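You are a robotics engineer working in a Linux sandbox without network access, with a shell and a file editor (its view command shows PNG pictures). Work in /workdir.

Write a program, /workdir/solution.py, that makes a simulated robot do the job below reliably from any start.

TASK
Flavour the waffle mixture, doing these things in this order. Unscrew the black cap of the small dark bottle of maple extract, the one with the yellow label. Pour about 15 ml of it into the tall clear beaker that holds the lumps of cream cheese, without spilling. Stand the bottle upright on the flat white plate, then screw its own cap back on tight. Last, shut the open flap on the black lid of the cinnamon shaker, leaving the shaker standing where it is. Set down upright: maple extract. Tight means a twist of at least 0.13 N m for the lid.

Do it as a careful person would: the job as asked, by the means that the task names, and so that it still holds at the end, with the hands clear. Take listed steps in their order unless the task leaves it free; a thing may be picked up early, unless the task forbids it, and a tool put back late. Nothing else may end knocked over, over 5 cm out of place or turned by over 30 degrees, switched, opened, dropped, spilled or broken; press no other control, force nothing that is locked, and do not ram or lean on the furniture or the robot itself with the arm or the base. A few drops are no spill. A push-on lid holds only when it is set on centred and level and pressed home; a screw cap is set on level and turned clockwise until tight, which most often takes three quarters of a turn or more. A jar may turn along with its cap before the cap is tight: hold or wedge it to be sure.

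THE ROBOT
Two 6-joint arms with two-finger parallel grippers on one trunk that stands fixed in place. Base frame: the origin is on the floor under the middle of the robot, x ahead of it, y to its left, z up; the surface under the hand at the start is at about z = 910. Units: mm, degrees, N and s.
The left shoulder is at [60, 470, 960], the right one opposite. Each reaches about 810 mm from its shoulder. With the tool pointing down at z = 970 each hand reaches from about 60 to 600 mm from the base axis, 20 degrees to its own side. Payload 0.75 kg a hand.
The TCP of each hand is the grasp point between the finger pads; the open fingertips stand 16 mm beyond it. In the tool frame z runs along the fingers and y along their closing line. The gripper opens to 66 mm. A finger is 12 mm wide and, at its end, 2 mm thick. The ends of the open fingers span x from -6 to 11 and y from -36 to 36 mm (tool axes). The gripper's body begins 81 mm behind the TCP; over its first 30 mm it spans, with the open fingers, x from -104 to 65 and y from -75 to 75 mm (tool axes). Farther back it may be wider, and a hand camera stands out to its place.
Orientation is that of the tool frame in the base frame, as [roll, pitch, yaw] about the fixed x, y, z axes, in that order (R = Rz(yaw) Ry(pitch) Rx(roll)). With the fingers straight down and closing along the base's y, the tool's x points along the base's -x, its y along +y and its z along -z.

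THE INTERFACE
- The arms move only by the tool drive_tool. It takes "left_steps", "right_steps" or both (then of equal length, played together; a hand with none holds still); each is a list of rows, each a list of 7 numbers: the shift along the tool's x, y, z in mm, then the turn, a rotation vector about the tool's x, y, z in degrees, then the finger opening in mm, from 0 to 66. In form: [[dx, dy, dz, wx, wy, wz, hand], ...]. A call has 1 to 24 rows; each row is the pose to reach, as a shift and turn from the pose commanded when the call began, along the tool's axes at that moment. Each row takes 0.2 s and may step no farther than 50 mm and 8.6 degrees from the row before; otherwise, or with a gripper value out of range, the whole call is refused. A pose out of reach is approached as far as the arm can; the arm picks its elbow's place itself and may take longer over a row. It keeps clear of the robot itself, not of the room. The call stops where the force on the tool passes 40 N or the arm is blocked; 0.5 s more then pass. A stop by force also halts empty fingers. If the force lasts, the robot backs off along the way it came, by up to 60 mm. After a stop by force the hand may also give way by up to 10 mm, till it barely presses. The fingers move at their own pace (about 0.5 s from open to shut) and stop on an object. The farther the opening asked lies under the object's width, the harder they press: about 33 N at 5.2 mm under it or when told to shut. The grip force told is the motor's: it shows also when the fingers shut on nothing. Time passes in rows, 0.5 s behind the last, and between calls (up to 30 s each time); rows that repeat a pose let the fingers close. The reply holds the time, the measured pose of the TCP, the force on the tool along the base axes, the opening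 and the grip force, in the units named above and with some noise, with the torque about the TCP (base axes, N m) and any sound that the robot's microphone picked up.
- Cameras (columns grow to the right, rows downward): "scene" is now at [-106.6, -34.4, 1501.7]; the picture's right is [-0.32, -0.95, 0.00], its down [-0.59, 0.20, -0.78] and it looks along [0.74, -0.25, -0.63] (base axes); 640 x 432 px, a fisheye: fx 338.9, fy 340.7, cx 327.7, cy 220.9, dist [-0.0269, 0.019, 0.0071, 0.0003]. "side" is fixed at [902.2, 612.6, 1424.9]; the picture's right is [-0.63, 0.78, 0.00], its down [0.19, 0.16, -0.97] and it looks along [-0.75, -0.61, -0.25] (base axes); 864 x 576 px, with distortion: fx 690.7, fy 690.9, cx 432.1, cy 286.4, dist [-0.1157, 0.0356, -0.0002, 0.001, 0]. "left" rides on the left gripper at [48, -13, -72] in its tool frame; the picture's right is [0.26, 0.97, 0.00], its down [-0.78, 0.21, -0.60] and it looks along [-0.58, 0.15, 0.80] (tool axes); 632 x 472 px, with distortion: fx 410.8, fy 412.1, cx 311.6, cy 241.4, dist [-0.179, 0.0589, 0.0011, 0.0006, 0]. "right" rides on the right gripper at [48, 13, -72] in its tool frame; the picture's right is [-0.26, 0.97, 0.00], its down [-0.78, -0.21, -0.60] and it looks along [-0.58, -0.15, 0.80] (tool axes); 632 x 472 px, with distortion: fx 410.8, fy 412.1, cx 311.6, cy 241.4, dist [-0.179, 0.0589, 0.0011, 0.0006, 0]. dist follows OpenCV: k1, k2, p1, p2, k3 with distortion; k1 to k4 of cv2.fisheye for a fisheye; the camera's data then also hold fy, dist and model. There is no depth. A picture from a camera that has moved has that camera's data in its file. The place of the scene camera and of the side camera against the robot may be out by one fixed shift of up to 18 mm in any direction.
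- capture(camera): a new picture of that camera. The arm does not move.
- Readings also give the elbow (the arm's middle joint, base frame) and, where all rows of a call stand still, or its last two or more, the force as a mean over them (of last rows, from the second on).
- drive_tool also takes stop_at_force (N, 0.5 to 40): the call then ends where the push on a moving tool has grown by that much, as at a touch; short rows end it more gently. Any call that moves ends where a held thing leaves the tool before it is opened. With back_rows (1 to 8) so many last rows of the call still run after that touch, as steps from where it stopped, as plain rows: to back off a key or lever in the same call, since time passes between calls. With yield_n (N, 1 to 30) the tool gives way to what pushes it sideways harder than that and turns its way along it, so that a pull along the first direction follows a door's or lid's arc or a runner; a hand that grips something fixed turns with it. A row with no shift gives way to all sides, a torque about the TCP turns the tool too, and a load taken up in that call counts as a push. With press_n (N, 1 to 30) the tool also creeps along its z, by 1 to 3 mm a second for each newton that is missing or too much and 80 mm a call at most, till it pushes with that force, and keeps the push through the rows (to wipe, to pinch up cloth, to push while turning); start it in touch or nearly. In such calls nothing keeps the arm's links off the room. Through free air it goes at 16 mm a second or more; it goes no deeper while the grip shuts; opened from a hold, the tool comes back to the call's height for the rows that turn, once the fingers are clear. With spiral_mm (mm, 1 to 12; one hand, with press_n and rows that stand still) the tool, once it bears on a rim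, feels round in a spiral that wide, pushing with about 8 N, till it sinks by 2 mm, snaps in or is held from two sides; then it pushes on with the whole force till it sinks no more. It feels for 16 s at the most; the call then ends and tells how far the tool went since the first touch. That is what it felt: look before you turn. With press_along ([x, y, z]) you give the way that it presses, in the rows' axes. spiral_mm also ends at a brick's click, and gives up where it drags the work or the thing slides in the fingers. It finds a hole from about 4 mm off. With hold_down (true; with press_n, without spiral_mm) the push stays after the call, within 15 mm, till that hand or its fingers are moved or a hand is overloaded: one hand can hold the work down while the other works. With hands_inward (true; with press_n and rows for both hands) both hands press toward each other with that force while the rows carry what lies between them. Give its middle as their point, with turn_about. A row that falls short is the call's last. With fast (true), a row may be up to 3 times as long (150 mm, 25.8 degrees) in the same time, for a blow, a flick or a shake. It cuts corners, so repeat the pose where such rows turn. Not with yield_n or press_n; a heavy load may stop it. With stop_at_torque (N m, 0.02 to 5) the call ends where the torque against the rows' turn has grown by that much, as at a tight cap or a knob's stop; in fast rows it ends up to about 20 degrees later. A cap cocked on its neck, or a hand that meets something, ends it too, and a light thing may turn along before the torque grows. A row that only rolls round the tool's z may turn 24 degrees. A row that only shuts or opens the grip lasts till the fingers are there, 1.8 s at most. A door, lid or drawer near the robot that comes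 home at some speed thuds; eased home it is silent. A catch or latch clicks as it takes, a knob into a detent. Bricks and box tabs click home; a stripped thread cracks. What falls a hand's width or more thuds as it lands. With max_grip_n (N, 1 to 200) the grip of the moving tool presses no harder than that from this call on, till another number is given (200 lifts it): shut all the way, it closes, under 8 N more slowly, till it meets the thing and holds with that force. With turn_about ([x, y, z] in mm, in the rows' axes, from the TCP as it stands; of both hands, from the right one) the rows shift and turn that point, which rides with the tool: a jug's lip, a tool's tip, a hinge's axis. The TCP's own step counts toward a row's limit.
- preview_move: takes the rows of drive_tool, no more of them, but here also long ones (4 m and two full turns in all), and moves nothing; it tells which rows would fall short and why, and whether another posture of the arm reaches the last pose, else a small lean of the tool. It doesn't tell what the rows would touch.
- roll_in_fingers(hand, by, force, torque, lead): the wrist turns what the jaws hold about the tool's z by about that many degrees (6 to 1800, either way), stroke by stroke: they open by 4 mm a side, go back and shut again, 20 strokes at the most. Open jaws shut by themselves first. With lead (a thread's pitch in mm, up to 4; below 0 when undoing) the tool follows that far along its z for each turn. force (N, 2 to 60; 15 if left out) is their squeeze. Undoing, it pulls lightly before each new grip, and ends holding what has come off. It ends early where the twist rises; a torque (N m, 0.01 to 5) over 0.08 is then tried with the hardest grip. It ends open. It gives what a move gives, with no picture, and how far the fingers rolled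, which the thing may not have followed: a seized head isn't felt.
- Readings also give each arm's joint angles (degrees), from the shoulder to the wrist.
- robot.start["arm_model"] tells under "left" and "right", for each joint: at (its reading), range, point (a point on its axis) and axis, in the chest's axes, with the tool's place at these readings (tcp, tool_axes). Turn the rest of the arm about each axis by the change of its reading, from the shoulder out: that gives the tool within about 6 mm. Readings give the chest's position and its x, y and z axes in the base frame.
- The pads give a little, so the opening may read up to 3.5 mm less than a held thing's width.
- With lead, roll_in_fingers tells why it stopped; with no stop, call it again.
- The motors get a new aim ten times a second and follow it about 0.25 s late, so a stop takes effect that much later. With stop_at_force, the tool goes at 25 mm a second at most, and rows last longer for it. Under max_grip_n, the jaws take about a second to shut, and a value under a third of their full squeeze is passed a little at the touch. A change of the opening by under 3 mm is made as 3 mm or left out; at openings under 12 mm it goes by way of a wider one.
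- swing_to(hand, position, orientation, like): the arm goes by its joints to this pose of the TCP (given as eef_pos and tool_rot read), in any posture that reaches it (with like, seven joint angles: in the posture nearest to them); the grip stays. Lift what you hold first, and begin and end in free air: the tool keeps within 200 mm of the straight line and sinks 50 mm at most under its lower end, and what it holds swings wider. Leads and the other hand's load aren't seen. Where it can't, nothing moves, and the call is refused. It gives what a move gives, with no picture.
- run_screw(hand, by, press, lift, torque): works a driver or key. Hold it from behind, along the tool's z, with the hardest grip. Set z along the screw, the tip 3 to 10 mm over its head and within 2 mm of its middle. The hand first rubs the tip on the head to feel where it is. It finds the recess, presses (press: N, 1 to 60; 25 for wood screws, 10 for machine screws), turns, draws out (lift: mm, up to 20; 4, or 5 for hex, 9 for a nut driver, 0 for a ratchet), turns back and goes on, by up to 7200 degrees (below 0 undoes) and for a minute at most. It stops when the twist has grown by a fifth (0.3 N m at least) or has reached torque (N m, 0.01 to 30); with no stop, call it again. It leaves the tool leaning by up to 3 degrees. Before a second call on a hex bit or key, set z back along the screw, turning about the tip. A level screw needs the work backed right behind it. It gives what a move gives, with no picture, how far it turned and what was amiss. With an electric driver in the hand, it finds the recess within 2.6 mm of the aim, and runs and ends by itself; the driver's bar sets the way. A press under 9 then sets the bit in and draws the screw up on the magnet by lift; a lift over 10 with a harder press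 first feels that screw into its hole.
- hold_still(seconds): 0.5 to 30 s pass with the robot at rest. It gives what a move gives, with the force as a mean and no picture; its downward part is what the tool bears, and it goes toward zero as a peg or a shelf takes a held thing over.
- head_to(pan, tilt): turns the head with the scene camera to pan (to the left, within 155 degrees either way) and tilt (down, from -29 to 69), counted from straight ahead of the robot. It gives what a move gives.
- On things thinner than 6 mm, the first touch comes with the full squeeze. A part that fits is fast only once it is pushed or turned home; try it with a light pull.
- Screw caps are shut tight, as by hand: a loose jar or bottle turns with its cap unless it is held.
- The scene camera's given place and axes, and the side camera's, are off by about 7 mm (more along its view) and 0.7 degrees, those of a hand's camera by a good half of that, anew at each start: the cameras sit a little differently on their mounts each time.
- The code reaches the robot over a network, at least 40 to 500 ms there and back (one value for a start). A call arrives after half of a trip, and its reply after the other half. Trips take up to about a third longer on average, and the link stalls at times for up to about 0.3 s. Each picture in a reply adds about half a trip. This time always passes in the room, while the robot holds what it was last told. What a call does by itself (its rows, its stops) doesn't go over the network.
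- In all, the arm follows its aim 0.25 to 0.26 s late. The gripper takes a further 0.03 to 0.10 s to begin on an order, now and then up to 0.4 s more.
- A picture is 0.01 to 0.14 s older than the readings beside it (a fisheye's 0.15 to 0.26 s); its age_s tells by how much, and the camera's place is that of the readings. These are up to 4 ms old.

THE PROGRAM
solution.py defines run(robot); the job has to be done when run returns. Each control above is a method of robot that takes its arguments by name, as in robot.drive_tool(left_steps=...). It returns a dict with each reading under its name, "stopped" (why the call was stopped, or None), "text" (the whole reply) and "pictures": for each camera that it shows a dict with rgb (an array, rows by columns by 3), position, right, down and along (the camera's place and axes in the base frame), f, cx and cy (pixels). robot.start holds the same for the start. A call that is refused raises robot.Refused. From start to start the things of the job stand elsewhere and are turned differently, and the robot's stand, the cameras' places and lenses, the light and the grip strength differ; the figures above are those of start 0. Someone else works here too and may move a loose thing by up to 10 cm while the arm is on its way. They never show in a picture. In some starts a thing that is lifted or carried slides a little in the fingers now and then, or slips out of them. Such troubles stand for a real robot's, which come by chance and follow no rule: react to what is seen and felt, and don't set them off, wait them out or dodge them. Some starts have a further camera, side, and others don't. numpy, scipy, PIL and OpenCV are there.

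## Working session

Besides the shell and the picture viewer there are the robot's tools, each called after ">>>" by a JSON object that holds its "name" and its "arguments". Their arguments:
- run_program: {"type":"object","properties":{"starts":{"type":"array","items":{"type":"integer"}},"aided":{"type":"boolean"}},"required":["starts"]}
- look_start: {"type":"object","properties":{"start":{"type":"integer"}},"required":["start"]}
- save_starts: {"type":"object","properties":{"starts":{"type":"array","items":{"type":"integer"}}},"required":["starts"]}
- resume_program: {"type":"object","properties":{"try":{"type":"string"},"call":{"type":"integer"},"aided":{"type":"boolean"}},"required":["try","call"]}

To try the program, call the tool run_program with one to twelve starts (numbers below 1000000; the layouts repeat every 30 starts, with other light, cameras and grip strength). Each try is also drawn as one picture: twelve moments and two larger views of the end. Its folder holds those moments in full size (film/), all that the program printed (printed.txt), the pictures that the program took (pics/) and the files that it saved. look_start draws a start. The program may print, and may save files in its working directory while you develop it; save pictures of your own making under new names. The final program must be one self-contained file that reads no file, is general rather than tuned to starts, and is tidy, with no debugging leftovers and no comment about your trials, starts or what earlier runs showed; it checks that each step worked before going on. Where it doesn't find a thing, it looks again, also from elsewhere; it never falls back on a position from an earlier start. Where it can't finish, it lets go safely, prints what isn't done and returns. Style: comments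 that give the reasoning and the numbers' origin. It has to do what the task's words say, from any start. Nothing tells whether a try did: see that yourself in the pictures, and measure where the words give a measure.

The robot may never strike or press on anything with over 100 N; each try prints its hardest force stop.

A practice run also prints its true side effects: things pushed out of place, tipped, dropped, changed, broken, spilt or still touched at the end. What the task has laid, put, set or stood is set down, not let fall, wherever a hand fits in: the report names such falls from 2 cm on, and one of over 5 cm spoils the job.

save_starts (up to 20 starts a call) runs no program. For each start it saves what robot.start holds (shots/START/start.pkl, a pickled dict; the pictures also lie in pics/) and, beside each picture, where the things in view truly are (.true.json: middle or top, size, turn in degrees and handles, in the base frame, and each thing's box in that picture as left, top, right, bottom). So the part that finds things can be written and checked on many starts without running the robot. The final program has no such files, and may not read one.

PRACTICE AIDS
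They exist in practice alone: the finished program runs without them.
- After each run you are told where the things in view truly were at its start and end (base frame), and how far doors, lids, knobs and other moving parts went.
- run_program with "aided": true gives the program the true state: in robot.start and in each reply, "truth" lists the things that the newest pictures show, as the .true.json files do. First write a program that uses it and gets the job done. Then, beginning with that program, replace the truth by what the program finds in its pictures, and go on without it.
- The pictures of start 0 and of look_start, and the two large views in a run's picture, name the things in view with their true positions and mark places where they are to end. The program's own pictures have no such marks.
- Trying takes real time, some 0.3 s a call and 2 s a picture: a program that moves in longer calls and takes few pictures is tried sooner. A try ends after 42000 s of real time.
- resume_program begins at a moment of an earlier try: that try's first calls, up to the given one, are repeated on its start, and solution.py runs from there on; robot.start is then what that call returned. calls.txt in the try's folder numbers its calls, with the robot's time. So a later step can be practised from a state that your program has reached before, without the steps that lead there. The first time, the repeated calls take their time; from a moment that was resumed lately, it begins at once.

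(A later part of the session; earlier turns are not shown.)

View /workdir/runs/048_start30/pics/135_scene.png

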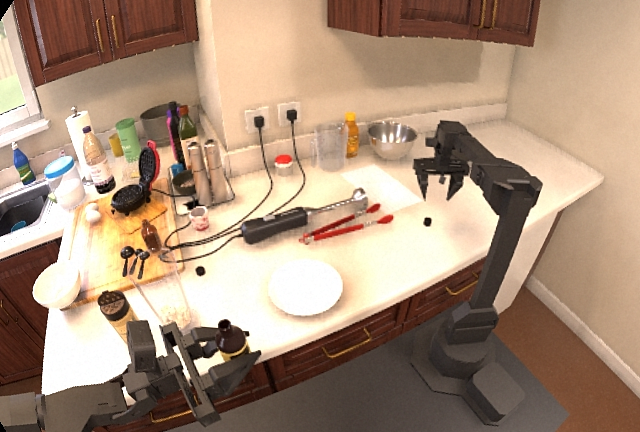

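```bash
cd /workdir; cat dev/hooks.py; cat dev/x4.py; cat dev/x6.py; cat dev/build.py; grep -n -i "beaker" runs/048_start30/log.txt | head -40
```

```text
# ======== development harness
import pickle, base64, time as _time, traceback
np.set_printoptions(precision=1,suppress=True,linewidth=200)
_LOG=open('log.txt','w'); _print=print
def print(*a,**k): _print(*a,file=_LOG,flush=True)
DEV=dict(n=0,truth={},pic=None)
_call=Link.call
def _c(self,name,**kw):
    r=_call(self,name,**kw); DEV['n']+=1
    if 'clock' in r: DEV['t']=r['clock']
    for t in r.get('truth',[]) or []: DEV['truth'][t['name']]=t
    if r.get('stopped'): print('   STOP',DEV['n'],r['stopped'])
    for l in r['text'].split('\n'):
        if (name!='capture' or 'heard' in l) and not l.startswith(('left_','right_','clock','chest','head ','stops so far','stopped in')) and l.strip() and 'joints allow' not in l: print('    >',DEV['n'],l[:200])
    if name=='capture': DEV['pic']=(DEV['n'],kw['camera'])
    if 'clock' in r: CALLS.append((DEV['n'],name,{k:v for k,v in r.items() if k not in('pictures','text','truth')}))
    return r
CALLS=[]
Link.call=_c
SHAPES={id(v):k for k,v in list(globals().items()) if isinstance(v,Shape)}
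FINDS=[]
_find=View.find
def _f(self,shape,centre,reach,*a,**k):
    f=_find(self,shape,centre,reach,*a,**k)
    FINDS.append((DEV['pic'],SHAPES.get(id(shape)),np.array(centre),f.foot,f.axis,f.score))
    if DEV['pic'][1]!='scene' or VERBOSE: print('   find',DEV['pic'],SHAPES.get(id(shape)),'%.2f'%f.score,f.foot,'d',f.foot-centre,'lean',f.axis[:2]*57.3)
    return f
View.find=_f
_al=Arm.look
def _al2(self):
    v=_al(self); LOOKS.append(dict(n=DEV['n'],side=self.side,pos=np.array(v.camera['position']),eye=v.eye,vaxes=v.axes,tcp=self.tcp,axes=self.axes,gap=self.gap,truth=dict(DEV['truth']))); return v
LOOKS=[]
Arm.look=_al2
def tru(*names):
    T=DEV['truth']; out=[]
    for n in names or ('maple extract bottle','lid'):
        if n in T: out.append('%s %s y%s t%s'%(n[:6],T[n]['centre'],T[n].get('yaw'),T[n].get('tilt')))
    if 'lid' in T and 'maple extract bottle' in T: out.append('rel %d'%((T['lid']['yaw']-T['maple extract bottle']['yaw']+180)%360-180))
    return ' | '.join(out)
def show(a,tag=''): print('  ',tag,DEV['n'],a.side,a.tcp,'q',a.joints,'lead',a.order-a.joints,'gap',a.gap,'F',a.read('force'),'T',a.read('wrist_torque')[2])
_sf=Arm.set_fingers
def _s(self,o): _sf(self,o); show(self,'fingers %d'%o)
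Arm.set_fingers=_s
_bd=Arm.bear_down
def _b(self,f,roll=0.):
    r=_bd(self,f,roll)
    if WATCH: self.link.look('scene')
    print('   bear',DEV['n'],f,'F',self.read('force'),'T',self.read('wrist_torque')[2],self.tcp,'q6 %.0f'%self.joints[5],'lean',self.axes[:2,2]*57.3,tru('maple extract bottle') if WATCH else ''); return r
Arm.bear_down=_b
_lo=Arm.lower
def _l(self,*a,**k):
    t=self.tcp
    if WATCH: self.link.look('scene'); print('      before',tru())
    r=_lo(self,*a,**k)
    if WATCH: self.link.look('scene')
    print('   lower',DEV['n'],r,t,'by',self.tcp-t,tru() if WATCH else ''); return r
Arm.lower=_l
def freeze(job):
    def enc(v):
        if isinstance(v,Arm): return ('@arm',v.side)
        if isinstance(v,Found): return ('@found',v.foot,v.axis,v.score)
        if isinstance(v,dict): return {enc(k):enc(x) for k,x in v.items()}
        return v
    return dict(job={k:enc(v) for k,v in job.__dict__.items() if k not in('link','left','right')},
        arms={a.side:{k:enc(v) for k,v in a.__dict__.items() if k!='link'} for a in (job.left,job.right)},last={k:v for k,v in job.link.last.items() if k not in('pictures','truth')},n=DEV['n'])
def thaw(robot,st):
    job=Job.__new__(Job); job.link=Link(robot)
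    if 'clock' not in robot.start: job.link.last=st['last']
    def dec(v):
        if isinstance(v,tuple) and len(v) and isinstance(v[0],str) and v[0]=='@arm': return getattr(job,v[1])
        if isinstance(v,tuple) and len(v) and isinstance(v[0],str) and v[0]=='@found': return Found(*v[1:])
        if isinstance(v,dict): return {dec(k):dec(x) for k,x in v.items()}
        return v
    for s,d in st['arms'].items():
        a=Arm.__new__(Arm); a.__dict__.update({k:dec(v) for k,v in d.items()}); a.link=job.link; setattr(job,s,a)
    job.__dict__.update({k:dec(v) for k,v in st['job'].items()}); DEV['n']=st['n']
    return job
def run(robot):
    job=thaw(robot,pickle.loads(base64.b64decode(STATE))) if STATE else Job(robot)
    try:
        for name in PLAN:
            t=_time.time()
            (getattr(job,name) if hasattr(job,name) else lambda: globals()[name](job))()
            print('==',name,'call',DEV['n'],'t',DEV.get('t'),'real %d'%(_time.time()-t),tru())
            pickle.dump(freeze(job),open('state_%s.pkl'%name,'wb'))
    except Exception:
        print("FAIL",name,[(f.name,f.lineno) for f in traceback.extract_tb(__import__("sys").exc_info()[2])][1:],traceback.format_exc().split("\n")[-2]); _print(traceback.format_exc()[-80:]); show(job.left); show(job.right)
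        for c in ('scene','left','right'): job.link.look(c)
    pickle.dump((CALLS,FINDS),open('log.pkl','wb')); pickle.dump(LOOKS,open('looks.pkl','wb'))
def finish(job):
    job.withdraw(45); job.see_bottle(CAPPED,Found(job.stood,UP,1.0),True); job.go_home(job.right,capped_at(job.stood))
def capshot(job):
    a=job.right; v=a.look(); b=a.in_room(job.hanging); f=a.in_hand(v.find(CAP,b.foot-4*UP,5,lean=3,rise=10)); print('cap in hand',f.foot,f.axis*57.3,'believed',job.hanging.foot,tru())
def t(job): job.link.look('scene'); print(tru()); show(job.right)
def prep(job):
    job.link.call("head_to", pan=HEAD[0], tilt=HEAD[1]); job.link.call("hold_still", seconds=0.5); job.survey(*THINGS)
_ll=Job.look_at_lid
def _ll2(self):
    r=_ll(self); print('   lid',r[0],'forward %.0f'%bearing(r[1]),'pitch %.0f'%math.degrees(math.asin(-r[2][2,2])),[(k,t['centre']) for k,t in DEV['truth'].items() if 'flap' in k or 'shaker cap' in k]); return r
Job.look_at_lid=_ll2
def relook(job): job.look_at_lid()

_hc=Job.hang_cap
def _hc2(self,b): _hc(self,b); print('   hang_cap %.1f'%b)
Job.hang_cap=_hc2
_hb=Job.hand_back
def _hb2(self): _hb(self); print('   handed back',DEV['n'],DEV['t'],self.right.tcp,tru())
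Job.hand_back=_hb2
_tip=Job.tip
def _tip2(self,d): t=_time.time(); _tip(self,d); print('   tip',DEV['n'],'t',DEV['t'],'tilt %.1f'%self.tilt(),'real %d'%(_time.time()-t),tru('maple extract bottle'))
Job.tip=_tip2
_at=View.at
def _at2(self,im,P):
    r=_at(self,im,P)
    if P.shape==(96,131,3):
        if 'empty' not in DEV or DEV['empty'][0] is not P: DEV['empty']=(P,r)
        else:
            e=DEV['empty'][1]; b=.25*(r<.55*e).sum(0)[np.isfinite(e).all(0)]; print('      band',DEV['n'],np.percentile(b,[10,25,50,75]),'mean %.1f'%b.mean(),'seen %.2f'%np.isfinite(e).all(0).mean())
    return r
View.at=_at2

_sd=Job.set_down
def _sd2(self,*a):
    r=_sd(self,*a); print('   stood',r); return r
Job.set_down=_sd2
_co=Job.centre_on
def _co2(self,shape,b,grip,standing=False):
    n=DEV['n']; t=self.right.tcp; r=_co(self,shape,b,grip,standing); s=self.right.in_hand(r)
    print('   centred',SHAPES[id(shape)],'calls',DEV['n']-n,'moved',self.right.tcp-t,'miss',s.point(grip),'lean',s.axis[:2]*57.3,'sc %.2f'%r.score); return r
Job.centre_on=_co2
_fm=Job.find_mouth
def _fm2(self):
    s=self.stood; r=_fm(self); DEV['mouth']=r; print('   mouth moved',(self.stood-s)@self.down(s,UNWOUND)); return r
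Job.find_mouth=_fm2
_cd=Job.cap_depth
def _cd2(self):
    r=_cd(self); print('   seen_depth %.1f'%r); return r
Job.cap_depth=_cd2
_sc=Job.set_cap_on
def _sc2(self):
    _sc(self); print('   seated depth %.1f'%(self.right.tcp[2]-self.stood[2]-79)); print('   mouth err',((self.right.tcp-DEV['mouth'])@self.right.axes)[:2])
Job.set_cap_on=_sc2

def trace(job):
    c=Link.call
    def _t(self,name,**kw):
        r=c(self,name,**kw)
        if 'clock' in r: print('    ~',DEV['n'],'L',job.left.tcp,job.left.axes[:,0]*57.3,'R',job.right.tcp,job.right.gap,tru('maple extract bottle'))
        return r
    Link.call=_t
    s=Arm.set_fingers
    def _s(self,o):
        if o==0: self.link.look('right'); self.link.look('left')
        s(self,o)
    Arm.set_fingers=_s

_lal=Job.look_at_load
def _lal2(self):
    r=_lal(self); print('   load slid %.1f'%r,self.hanging.foot,self.hanging.axis*57.3,tru('maple extract bottle')); return r
Job.look_at_load=_lal2
_cg=Job.choose_grasp
def _cg2(self,*a):
    t=_time.process_time(); r=_cg(self,*a); print('   way',r,'cpu %.1f'%(_time.process_time()-t),'bias',self.bias); return r
Job.choose_grasp=_cg2
def finish(job):
    job.withdraw(45); job.see_bottle(CAPPED,Found(job.stood,UP,1.0),True); job.go_home(job.right,capped_at(job.stood))
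def capshot(job):
    a=job.right; v=a.look(); b=a.in_room(job.hanging); f=a.in_hand(v.find(CAP,b.foot-4*UP,5,lean=3,rise=10)); print('cap in hand',f.foot,f.axis*57.3,'believed',job.hanging.foot,tru())
def t(job): job.link.look('scene'); print(tru()); show(job.right)
def prep(job):
    job.link.call("head_to", pan=HEAD[0], tilt=HEAD[1]); job.link.call("hold_still", seconds=0.5); job.survey(*THINGS)
_ll=Job.look_at_lid
def _ll2(self):
    r=_ll(self); print('   lid',r[0],'forward %.0f'%bearing(r[1]),'pitch %.0f'%math.degrees(math.asin(-r[2][2,2])),[(k,t['centre']) for k,t in DEV['truth'].items() if 'flap' in k or 'shaker cap' in k]); return r
Job.look_at_lid=_ll2
def relook(job): job.look_at_lid()

_hc=Job.hang_cap
def _hc2(self,b): _hc(self,b); print('   hang_cap %.1f'%b)
Job.hang_cap=_hc2
_hb=Job.hand_back
def _hb2(self): _hb(self); print('   handed back',DEV['n'],DEV['t'],self.right.tcp,tru())
Job.hand_back=_hb2
_tip=Job.tip
def _tip2(self,d): t=_time.time(); _tip(self,d); print('   tip',DEV['n'],'t',DEV['t'],'tilt %.1f'%self.tilt(),'real %d'%(_time.time()-t),tru('maple extract bottle'))
Job.tip=_tip2
_at=View.at
def _at2(self,im,P):
    r=_at(self,im,P)
    if P.shape==(96,131,3):
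        if 'empty' not in DEV or DEV['empty'][0] is not P: DEV['empty']=(P,r)
        else:
            e=DEV['empty'][1]; b=.25*(r<.55*e).sum(0)[np.isfinite(e).all(0)]; print('      band',DEV['n'],np.percentile(b,[10,25,50,75]),'mean %.1f'%b.mean(),'seen %.2f'%np.isfinite(e).all(0).mean())
    return r
View.at=_at2

_sd=Job.set_down
def _sd2(self,*a):
    r=_sd(self,*a); print('   stood',r); return r
Job.set_down=_sd2
_co=Job.centre_on
def _co2(self,shape,b,grip,standing=False):
    n=DEV['n']; t=self.right.tcp; r=_co(self,shape,b,grip,standing); s=self.right.in_hand(r)
    print('   centred',SHAPES[id(shape)],'calls',DEV['n']-n,'moved',self.right.tcp-t,'miss',s.point(grip),'lean',s.axis[:2]*57.3,'sc %.2f'%r.score); return r
Job.centre_on=_co2
_fm=Job.find_mouth
def _fm2(self):
    s=self.stood; r=_fm(self); DEV['mouth']=r; print('   mouth moved',(self.stood-s)@self.down(s,UNWOUND)); return r
Job.find_mouth=_fm2
_cd=Job.cap_depth
def _cd2(self):
    r=_cd(self); print('   seen_depth %.1f'%r); return r
Job.cap_depth=_cd2
_sc=Job.set_cap_on
def _sc2(self):
    _sc(self); print('   seated depth %.1f'%(self.right.tcp[2]-self.stood[2]-79)); print('   mouth err',((self.right.tcp-DEV['mouth'])@self.right.axes)[:2])
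Job.set_cap_on=_sc2

def trace(job):
    c=Link.call
    def _t(self,name,**kw):
        r=c(self,name,**kw)
        if 'clock' in r: print('    ~',DEV['n'],'L',job.left.tcp,job.left.axes[:,0]*57.3,'R',job.right.tcp,job.right.gap,tru('maple extract bottle'))
        return r
    Link.call=_t
    s=Arm.set_fingers
    def _s(self,o):
        if o==0: self.link.look('right'); self.link.look('left')
        s(self,o)
    Arm.set_fingers=_s

_lal=Job.look_at_load
def _lal2(self):
    r=_lal(self); print('   load slid %.1f'%r,self.hanging.foot,self.hanging.axis*57.3,tru('maple extract bottle')); return r
Job.look_at_load=_lal2
_cg=Job.choose_grasp
def _cg2(self,*a):
    t=_time.process_time(); r=_cg(self,*a); print('   way',r,'cpu %.1f'%(_time.process_time()-t),'bias',self.bias); return r
Job.choose_grasp=_cg2

def dump(job):
    left=job.left
    if left.tcp[0]>250:
        job.go_home(job.right)
        left.travel(left.needed(left.forward(job.station[left])[0]+UP*110,left.forward(job.station[left])[1],WRIST_UP),[CLUTTER,*job.tall_things()])
    else: left.go(left.tcp+110*UP,left.axes,within=10)
    left.drive(left.order+left.rolled(160),turn=60); job.link.call('hold_still',seconds=6)
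# usage: build.py step,step,... [run:step to resume after] [extra.py]
import sys,glob,base64,pickle
src=''.join(open(f).read() for f in sorted(glob.glob('/workdir/src/[a-z]_*.py')))
if len(sys.argv)<2: open('/workdir/solution.py','w').write(src); print('final',src.count('\n')); sys.exit()
state=''; extra=''; verbose=False; watch=False
for a in sys.argv[2:]:
    if a.endswith('.py'): extra+=open(a).read()
    elif a=='-v': verbose=True
    elif a=='-w': watch=True
    else:
        r,s=a.split(':'); f=glob.glob(f'/workdir/runs/{r}*/state_{s}.pkl')[0]; b=open(f,'rb').read(); state=base64.b64encode(b).decode(); print('resume',f.split('/')[3],'call',pickle.loads(b)['n'])
open('/workdir/solution.py','w').write(src+open('/workdir/dev/hooks.py').read()+f'\nVERBOSE={verbose}\nWATCH={watch}\nPLAN={sys.argv[1].split(",")!r}\nSTATE={state!r}\n'+extra)
```

```bash
cd /workdir; cat dev/tri.py | head -60; cat dev/fake.py; ls dev; ls runs | tail -30; du -sh runs; df -h /workdir
```

```text
exec(open('/workdir/dev/fake.py').read())
def scene_pics(run):
    C,F=pickle.load(open(run+'/log.pkl','rb')); have={c[0] for c in C}; L=pickle.load(open(run+'/looks.pkl','rb')); hand={l['n'] for l in L}
    ns=[n for n in range(1,max(have)+1) if n not in have and n not in hand]
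    return dict(zip(ns,pics(run,'scene'))),C,F,L
UPPER=Shape([(20.1,32,YELLOW)]+GLASS[4:]+[(8.5,91,DARK),(0,91,None)],[LABEL[1],(20.1,55.2,DARK,-1,80)],1.5)
SH=dict(LAB=LABELLED,UNC=UNCAPPED,UPP=UPPER)
ims=[]
for s in (31,32,33,34,35,36,37,38,39,41):
    run=f'/workdir/runs/047_start{s}'; S,C,F,L=scene_pics(run)
    first=next(f for f in F if f[0][1]=='right' and f[1]=='BEAKER'); n1=first[0][0]; n=max(k for k in S if k<n1); v=View(load(S[n]))
    l=next(l for l in L if l['n']==n1); b=np.array(l['truth']['maple extract bottle']['centre']); bk=at_height(l['truth']['mixing beaker']['centre'],910)
    sb=at_height([f for f in F if f[0][0]==n and f[1]=='BEAKER'][0][3],910)
    r=[c[2] for c in C if c[0]<n1][-1]; R=Rotation.from_euler('xyz',r['left_tool_rot'],degrees=True).as_matrix(); ax=-R[:,0]; foot=np.array(r['left_eef_pos'])-22*ax
    print(s,'true-read',b-(foot+45.5*ax),'scene beaker err',sb-bk)
    for k,sh in SH.items():
        f=v.find(sh,foot,45,ax,lean=3,rise=30)
        ray=unit(f.point(45.5)-v.eye); e=(f.point(45.5)-sb)-(b-bk)
        print('    scene',k,'%.2f'%f.score,'across',v.axes[:2]@(e-ray*(e@ray)),'depth %.0f'%(e@ray))
        if k==sys.argv[1]: ims.append(overlay(v,sh,f,300))
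    for ll,vv,fs in looks(f'47s{s}','right'):
        if not any(f[1]=='BEAKER' for f in fs) or len(fs)<2: continue
        B=Found(*fs[0][3:]); b=np.array(ll['truth']['maple extract bottle']['centre']); out=''
        r=[c[2] for c in C if c[0]<ll['n']][-1]; R=Rotation.from_euler('xyz',r['left_tool_rot'],degrees=True).as_matrix(); ax=-R[:,0]; foot=np.array(r['left_eef_pos'])-22*ax
        for k,sh in SH.items():
            f=vv.find(sh,foot,45,ax,lean=5,rise=30); ray=unit(f.point(45.5)-vv.eye); e=(f.point(45.5)-B.point(190))-(b-bk-190*UP)
            side=unit(np.cross(UP,ray)); out+=' | %s %.2f %4.0f %4.0f d%4.0f'%(k,f.score,e@side,e@np.cross(ray,side),e@ray)
        print('    hand',ll['n'],out)
        if ll['n']>n1+7: break
montage(ims,5,'/workdir/m1.png')
import sys,pickle; sys.path.insert(0,'/workdir/dev')
from tools import *
import glob as _g
def source(): return ''.join(open(f).read() for f in sorted(_g.glob('/workdir/src/[a-z]_*.py')))
exec(source())
np.set_printoptions(precision=1,suppress=True,linewidth=200)
class Fake:
    def __init__(s,n): s.start=pickle.load(open(f'/workdir/shots/{n}/start.pkl','rb'))
def shots(run,side):
    """(call number, View, tcp, axes, gap) of each hand picture that a find used"""
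    run=_g.glob(f'/workdir/runs/{run}*')[0]; C,F=pickle.load(open(run+'/log.pkl','rb'))
    for f in pics(run,side):
        c=load(f); p0,R0=handpose(c,side)
        def pose(r): return np.array(r[side+'_eef_pos']),Rotation.from_euler('xyz',r[side+'_tool_rot'],degrees=True).as_matrix(),r[side+'_finger_gap']
        ns=sorted({x[0][0] for x in F if x[0][1]==side})
        cand=[(n,pose([r for m,_,r in C if m<n][-1])) for n in ns if any(m<n for m,_,_ in C)]
        n,(p,R,g)=min(cand,key=lambda x:norm(x[1][0]-p0)+100*norm(x[1][1]-R0))
        if norm(p-p0)<5: yield n,View(c),p,R,g,f

def looks(spec,side=None):
    """(record, View, finds) of each hand look of a run, as the program had it"""
    a=spec.split('s'); run=_g.glob(f'/workdir/runs/{int(a[0]):03d}_start'+(a[1] if len(a)>1 else '*'))[0]
    C,F=pickle.load(open(run+'/log.pkl','rb')); L=pickle.load(open(run+'/looks.pkl','rb'))
    for sd in [side] if side else ['right','left']:
        fs=pics(run,sd); k=0
        for l in [l for l in L if l['side']==sd]:
            while norm(np.array(json.load(open(fs[k][:-4]+'.json'))['position'])-l['pos'])>.11: k+=1
            v=View(load(fs[k])); k+=1; v.eye,v.axes=l['eye'],l['vaxes']; v.hide_fingers(l['tcp'],l['axes'],l['gap'])
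            yield l,v,[f for f in F if f[0][0]==l['n']]
bk.py
build.py
calls.py
common.py
e1.py
e10.py
e11.py
e12.py
e13.py
e2.py
e3.py
e4.py
e5.py
e6.py
e7.py
e8.py
e9.py
fake.py
fit0.py
grasps.py
hooks.py
kin0.py
lh.py
lib0.py
link0.py
lowers.py
lowers2.py
mont.py
ov.py
rel.py
scpour.py
sum.py
t1.py
t10.py
t11.py
t12.py
t13.py
t14.py
t15.py
t16.py
t17.py
t18.py
t19.py
t2.py
t20.py
t21.py
t22.py
t23.py
t24.py
t25.py
t26.py
t27.py
t28.py
t3.py
t4.py
t5.py
t6.py
t7.py
t8.py
t9.py
tools.py
tri.py
x1.py
x2.py
x3.py
x4.py
x5.py
x6.py
045_start38
045_start46
045_start8
046_start0
046_start12
046_start16
046_start19
046_start46
046_start7
046_start8
047_start30
047_start31
047_start32
047_start33
047_start34
047_start35
047_start36
047_start37
047_start38
047_start39
047_start40
047_start41
048_start30
048_start34
048_start39
048_start40
048_start42
048_start43
048_start44
048_start45
1.9G	runs
Filesystem      Size  Used Avail Use% Mounted on
/dev/vda        252G  3.5G   78G   5% /
```

```bash
cd /workdir; python3 dev/build.py fetch_bottle,hand_to_left,unscrew,park_cap,dump dev/x6.py; for s in 34 40 42 43 44 45; do echo "== $s"; grep -E "tip |band" runs/048_start$s/log.txt | cut -c1-170 | tail -24; done; cat dev/sum.py
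```

```text
== 34
   tip 89 t 136.5 tilt 65.2 real 8 maple  [390.0, -26.0, 1151.0] y61.0 t67 | rel 34
      band 90 [0. 0. 0. 0.] mean 0.0 seen 1.00
   tip 91 t 138.1 tilt 67.9 real 8 maple  [391.0, -25.0, 1151.0] y63.0 t70 | rel 32
      band 92 [0. 0. 0. 0.] mean 0.0 seen 1.00
   tip 93 t 139.4 tilt 70.3 real 14 maple  [389.0, -25.0, 1151.0] y64.0 t72 | rel 31
      band 94 [0. 0. 0. 0.] mean 0.0 seen 1.00
   tip 95 t 141.0 tilt 73.0 real 12 maple  [389.0, -25.0, 1150.0] y68.0 t75 | rel 27
      band 96 [0. 0. 0. 0.] mean 0.0 seen 1.00
   tip 97 t 142.5 tilt 75.5 real 19 maple  [388.0, -25.0, 1149.0] y71.0 t77 | rel 24
      band 98 [0. 0. 0. 0.] mean 0.3 seen 1.00
   tip 99 t 143.9 tilt 77.1 real 19 maple  [387.0, -25.0, 1149.0] y74.0 t79 | rel 21
      band 100 [0.  0.  0.  0.8] mean 0.6 seen 1.00
   tip 101 t 146.7 tilt 79.0 real 49 maple  [388.0, -24.0, 1148.0] y79.0 t81 | rel 16
      band 102 [0.  0.  0.5 2.5] mean 1.5 seen 1.00
   tip 103 t 150.2 tilt 79.8 real 101 maple  [387.0, -23.0, 1149.0] y82.0 t82 | rel 13
      band 104 [0.  0.  3.5 5. ] mean 3.4 seen 1.00
   tip 105 t 154.8 tilt 81.0 real 144 maple  [387.0, -23.0, 1148.0] y86.0 t83 | rel 9
      band 106 [0.  3.  5.2 7. ] mean 5.0 seen 1.00
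   tip 107 t 158.3 tilt 82.0 real 105 maple  [386.0, -23.0, 1149.0] y90.0 t84 | rel 5
      band 108 [2.8 5.2 6.5 7.2] mean 5.8 seen 1.00
   tip 109 t 159.8 tilt 82.9 real 40 maple  [386.0, -23.0, 1149.0] y95.0 t85 | rel 0
      band 110 [5.2 6.2 7.5 8.1] mean 7.4 seen 1.00
   tip 111 t 162.9 tilt 84.0 real 95 maple  [386.0, -22.0, 1149.0] y100.0 t86 | rel -5
      band 115 [5.  7.2 7.5 8. ] mean 7.2 seen 1.00
== 40
   tip 139 t 216.1 tilt 62.7 real 12 maple  [507.0, 21.0, 1152.0] y16.0 t63 | rel 91
      band 140 [0. 0. 0. 0.] mean 0.0 seen 1.00
   tip 141 t 220.3 tilt 64.9 real 19 maple  [505.0, 21.0, 1152.0] y13.0 t65 | rel 94
      band 142 [0. 0. 0. 0.] mean 0.0 seen 1.00
   tip 143 t 222.0 tilt 67.5 real 12 maple  [504.0, 21.0, 1151.0] y8.0 t68 | rel 99
      band 144 [0. 0. 0. 0.] mean 0.0 seen 1.00
   tip 145 t 226.0 tilt 70.5 real 14 maple  [504.0, 22.0, 1152.0] y3.0 t71 | rel 104
      band 146 [0. 0. 0. 0.] mean 0.0 seen 1.00
   tip 147 t 230.1 tilt 72.9 real 46 maple  [503.0, 22.0, 1152.0] y-1.0 t73 | rel 108
      band 148 [0. 0. 0. 0.] mean 0.0 seen 1.00
   tip 149 t 235.1 tilt 75.3 real 69 maple  [502.0, 23.0, 1151.0] y-6.0 t75 | rel 113
      band 150 [0. 0. 0. 0.] mean 0.2 seen 1.00
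   tip 151 t 239.3 tilt 77.7 real 70 maple  [501.0, 23.0, 1152.0] y-12.0 t78 | rel 119
      band 152 [0.  1.5 2.2 4.5] mean 2.8 seen 1.00
   tip 153 t 242.8 tilt 79.1 real 102 maple  [500.0, 22.0, 1152.0] y-15.0 t79 | rel 122
      band 154 [0.  0.  0.2 1.5] mean 1.2 seen 1.00
   tip 155 t 245.2 tilt 80.4 real 71 maple  [500.0, 23.0, 1152.0] y-19.0 t80 | rel 126
      band 156 [2.  3.2 5.5 6.8] mean 5.5 seen 1.00
   tip 157 t 250.6 tilt 81.8 real 160 maple  [500.0, 23.0, 1152.0] y-22.0 t82 | rel 129
      band 158 [1.5 4.1 6.5 7.8] mean 5.8 seen 1.00
   tip 159 t 252.4 tilt 82.6 real 51 maple  [499.0, 23.0, 1151.0] y-25.0 t83 | rel 132
      band 160 [6.5 7.2 7.5 8.2] mean 7.8 seen 1.00
   tip 161 t 254.3 tilt 83.7 real 54 maple  [499.0, 23.0, 1151.0] y-28.0 t84 | rel 135
      band 165 [6.5 6.8 7.2 8. ] mean 7.4 seen 1.00
== 42
   tip 123 t 228.7 tilt 60.0 real 25 maple  [519.0, -31.0, 1154.0] y140.0 t68 | rel 25
      band 124 [0. 0. 0. 0.] mean 0.0 seen 1.00
   tip 125 t 234.0 tilt 62.1 real 29 maple  [519.0, -30.0, 1155.0] y140.0 t70 | rel 25
      band 126 [0. 0. 0. 0.] mean 0.0 seen 1.00
   tip 127 t 239.3 tilt 64.7 real 35 maple  [517.0, -30.0, 1158.0] y140.0 t72 | rel 25
      band 128 [0. 0. 0. 0.] mean 0.0 seen 1.00
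   tip 129 t 244.7 tilt 67.3 real 68 maple  [517.0, -29.0, 1159.0] y139.0 t75 | rel 26
      band 130 [0. 0. 0. 0.] mean 0.2 seen 1.00
   tip 131 t 249.1 tilt 69.7 real 92 maple  [516.0, -29.0, 1159.0] y139.0 t77 | rel 26
      band 132 [0.  0.  1.8 3.2] mean 2.1 seen 1.00
   tip 133 t 254.4 tilt 70.7 real 155 maple  [516.0, -29.0, 1159.0] y139.0 t78 | rel 26
      band 134 [0.  0.  2.2 3.8] mean 2.3 seen 1.00
   tip 135 t 257.7 tilt 71.9 real 98 maple  [516.0, -28.0, 1159.0] y139.0 t79 | rel 26
      band 136 [2.  2.8 4.5 5.5] mean 4.4 seen 1.00
   tip 137 t 259.9 tilt 72.6 real 58 maple  [515.0, -28.0, 1159.0] y139.0 t80 | rel 26
      band 138 [2.  4.8 6.5 7. ] mean 5.8 seen 1.00
   tip 139 t 262.9 tilt 73.8 real 75 maple  [515.0, -28.0, 1160.0] y139.0 t81 | rel 26
      band 140 [3.  6.2 7.  7.8] mean 6.7 seen 1.00
   tip 141 t 266.2 tilt 74.8 real 69 maple  [515.0, -28.0, 1160.0] y138.0 t82 | rel 27
      band 146 [6.2 7.  7.2 8.6] mean 7.6 seen 1.00
== 43
   tip 83 t 128.7 tilt 60.2 real 3 maple  [416.0, -12.0, 1147.0] y120.0 t63 | rel 6
      band 84 [0. 0. 0. 0.] mean 0.0 seen 1.00
   tip 85 t 130.3 tilt 62.7 real 7 maple  [415.0, -12.0, 1146.0] y120.0 t65 | rel 6
      band 86 [0. 0. 0. 0.] mean 0.0 seen 1.00
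   tip 87 t 131.7 tilt 65.3 real 8 maple  [414.0, -12.0, 1144.0] y121.0 t68 | rel 5
      band 88 [0. 0. 0. 0.] mean 0.0 seen 1.00
   tip 89 t 133.3 tilt 67.8 real 10 maple  [414.0, -12.0, 1144.0] y122.0 t71 | rel 4
      band 90 [0. 0. 0. 0.] mean 0.0 seen 1.00
   tip 91 t 134.7 tilt 70.3 real 9 maple  [413.0, -12.0, 1142.0] y123.0 t73 | rel 3
      band 92 [0. 0. 0. 0.] mean 0.0 seen 1.00
   tip 93 t 136.3 tilt 72.9 real 15 maple  [413.0, -12.0, 1141.0] y124.0 t76 | rel 2
      band 94 [0. 0. 0. 0.] mean 0.0 seen 1.00
   tip 95 t 137.9 tilt 75.5 real 13 maple  [413.0, -12.0, 1140.0] y125.0 t78 | rel 1
      band 96 [0. 0. 0. 0.] mean 0.0 seen 1.00
   tip 97 t 139.5 tilt 77.9 real 22 maple  [412.0, -12.0, 1139.0] y126.0 t81 | rel 0
      band 98 [0.  0.  0.8 2.1] mean 1.2 seen 1.00
   tip 99 t 140.9 tilt 79.7 real 42 maple  [412.0, -11.0, 1138.0] y127.0 t83 | rel -1
      band 100 [0.  0.  0.8 2.2] mean 1.5 seen 1.00
   tip 101 t 144.2 tilt 81.2 real 103 maple  [411.0, -12.0, 1137.0] y127.0 t84 | rel -1
      band 102 [0.2 4.5 6.5 7.8] mean 5.9 seen 1.00
   tip 103 t 149.2 tilt 82.4 real 160 maple  [412.0, -11.0, 1136.0] y128.0 t85 | rel -2
      band 104 [5.8 6.8 7.5 8.2] mean 7.3 seen 1.00
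   tip 105 t 152.4 tilt 83.3 real 105 maple  [411.0, -11.0, 1135.0] y128.0 t86 | rel -2
      band 109 [5.2 7.5 8.  8.8] mean 7.8 seen 1.00
== 44
   tip 87 t 138.4 tilt 62.6 real 5 maple  [428.0, 78.0, 1144.0] y-35.0 t64 | rel 27
      band 88 [0. 0. 0. 0.] mean 0.0 seen 1.00
   tip 89 t 139.8 tilt 65.3 real 8 maple  [428.0, 79.0, 1142.0] y-35.0 t67 | rel 27
      band 90 [0. 0. 0. 0.] mean 0.0 seen 1.00
   tip 91 t 141.2 tilt 67.6 real 9 maple  [427.0, 79.0, 1141.0] y-36.0 t69 | rel 28
      band 92 [0. 0. 0. 0.] mean 0.0 seen 1.00
   tip 93 t 142.8 tilt 70.2 real 13 maple  [426.0, 79.0, 1140.0] y-37.0 t72 | rel 29
      band 94 [0. 0. 0. 0.] mean 0.0 seen 1.00
   tip 95 t 144.2 tilt 72.7 real 8 maple  [425.0, 79.0, 1140.0] y-37.0 t74 | rel 29
      band 96 [0. 0. 0. 0.] mean 0.0 seen 1.00
   tip 97 t 145.6 tilt 75.4 real 8 maple  [425.0, 79.0, 1139.0] y-38.0 t77 | rel 30
      band 98 [0. 0. 0. 0.] mean 0.0 seen 1.00
   tip 99 t 147.2 tilt 77.9 real 19 maple  [424.0, 79.0, 1138.0] y-39.0 t79 | rel 31
      band 100 [0. 0. 0. 0.] mean 0.0 seen 1.00
   tip 101 t 148.5 tilt 80.4 real 24 maple  [423.0, 79.0, 1137.0] y-40.0 t81 | rel 32
      band 102 [0. 0. 0. 1.] mean 0.6 seen 1.00
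   tip 103 t 150.0 tilt 82.1 real 38 maple  [423.0, 79.0, 1136.0] y-40.0 t83 | rel 32
      band 104 [0.  0.  1.  2.6] mean 1.5 seen 1.00
   tip 105 t 153.5 tilt 83.9 real 109 maple  [423.0, 80.0, 1135.0] y-41.0 t85 | rel 33
      band 106 [1.  4.1 6.8 9. ] mean 6.6 seen 1.00
   tip 107 t 157.7 tilt 84.9 real 134 maple  [423.0, 80.0, 1135.0] y-41.0 t86 | rel 33
      band 108 [3.2 5.8 7.5 7.8] mean 6.7 seen 1.00
   tip 109 t 160.7 tilt 85.9 real 95 maple  [423.0, 80.0, 1134.0] y-41.0 t87 | rel 33
      band 113 [3.2 7.4 8.  8.8] mean 7.4 seen 1.00
== 45
   tip 125 t 186.8 tilt 67.8 real 11 maple  [453.0, -33.0, 1160.0] y60.0 t62 | rel 51
      band 126 [0. 0. 0. 0.] mean 0.0 seen 1.00
   tip 127 t 188.4 tilt 70.4 real 10 maple  [452.0, -33.0, 1160.0] y61.0 t65 | rel 50
      band 128 [0. 0. 0. 0.] mean 0.0 seen 1.00
   tip 129 t 189.9 tilt 73.1 real 10 maple  [451.0, -33.0, 1159.0] y62.0 t68 | rel 49
      band 130 [0. 0. 0. 0.] mean 0.0 seen 1.00
   tip 131 t 191.4 tilt 75.3 real 13 maple  [451.0, -33.0, 1159.0] y63.0 t70 | rel 48
      band 132 [0. 0. 0. 0.] mean 0.0 seen 1.00
   tip 133 t 193.7 tilt 78.3 real 12 maple  [450.0, -32.0, 1158.0] y65.0 t73 | rel 46
      band 134 [0. 0. 0. 0.] mean 0.0 seen 1.00
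   tip 135 t 197.9 tilt 80.8 real 45 maple  [449.0, -32.0, 1158.0] y68.0 t76 | rel 43
      band 136 [0. 0. 0. 0.] mean 0.0 seen 1.00
   tip 137 t 201.8 tilt 83.3 real 44 maple  [449.0, -31.0, 1157.0] y72.0 t78 | rel 39
      band 138 [0.  0.  0.  1.2] mean 0.8 seen 1.00
   tip 139 t 203.3 tilt 85.3 real 27 maple  [448.0, -31.0, 1157.0] y76.0 t80 | rel 35
      band 140 [0.  0.  0.5 2. ] mean 1.3 seen 1.00
   tip 141 t 208.3 tilt 86.7 real 157 maple  [447.0, -31.0, 1157.0] y80.0 t81 | rel 31
      band 142 [0.  1.  4.  6.5] mean 3.8 seen 1.00
   tip 143 t 212.2 tilt 87.7 real 103 maple  [447.0, -30.0, 1157.0] y83.0 t82 | rel 28
      band 144 [0.  1.2 2.5 4.5] mean 2.9 seen 1.00
   tip 145 t 214.6 tilt 88.9 real 71 maple  [447.0, -30.0, 1158.0] y88.0 t84 | rel 23
      band 146 [4.2 5.2 7.  8. ] mean 6.6 seen 1.00
   tip 147 t 216.2 tilt 89.8 real 47 maple  [447.0, -30.0, 1158.0] y92.0 t85 | rel 19
      band 151 [7.2 7.5 8.  8.8] mean 8.0 seen 1.00
# short summary of runs: sum.py first last
import sys,glob,re
A=[a for a in sys.argv if a!='-c']
for n in range(int(A[1]),int(A[-1])+1):
  for run in sorted(glob.glob(f'/workdir/runs/{n:03d}_start*')):
    try: L=open(run+'/log.txt').read().split('\n')
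    except Exception: print(run,'no log'); continue
    out=[]
    for l in L:
        if 'STOP' in l or 'FAIL' in l or ('>' in l[:6] and 'stopped' not in l): out.append(l.strip()[:150])
        elif 'load slid' in l: out.append('slid'+l.split()[2])
        elif l.startswith('   way'): out.append(l[7:l.index(')')+1].replace(' ',''))
        elif 'mouth err' in l: out.append(l.strip())
        elif 'centred' in l and '-c' in sys.argv: out.append('\n'+l.strip())
        elif 'stood' in l: out.append('stood %.1f'%float(l.replace(']','').split()[-1]))
        elif 'seen_depth' in l: out.append('sd'+l.split()[-1])
        elif 'seated' in l: out.append('true'+l.split()[-1])
        elif 'hang_cap' in l: out.append('hc'+l.split()[-1])
    low={}
    for l in L:
        m=re.match(r"\s+find \(\d+, '(\w+)'\) (\w+) ([\d.]+)",l)
        if m: low[m[2]]=min(low.get(m[2],9),float(m[3]))
    i=[k for k,l in enumerate(L) if l.startswith(('== pick_cap','== stand_on'))]; j=[k for k,l in enumerate(L) if l.startswith(('== set_cap_on','== fetch_cap'))]
    land=sum('lower' in l for l in L[i[0]:j[0]]) if i and j else None
    last=[l for l in L if l.startswith('==')]
    print(run.split('/')[-1],'|',' | '.join(out),'| landings',land,'| low',low,'|',last[-1][:40] if last else '')
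```

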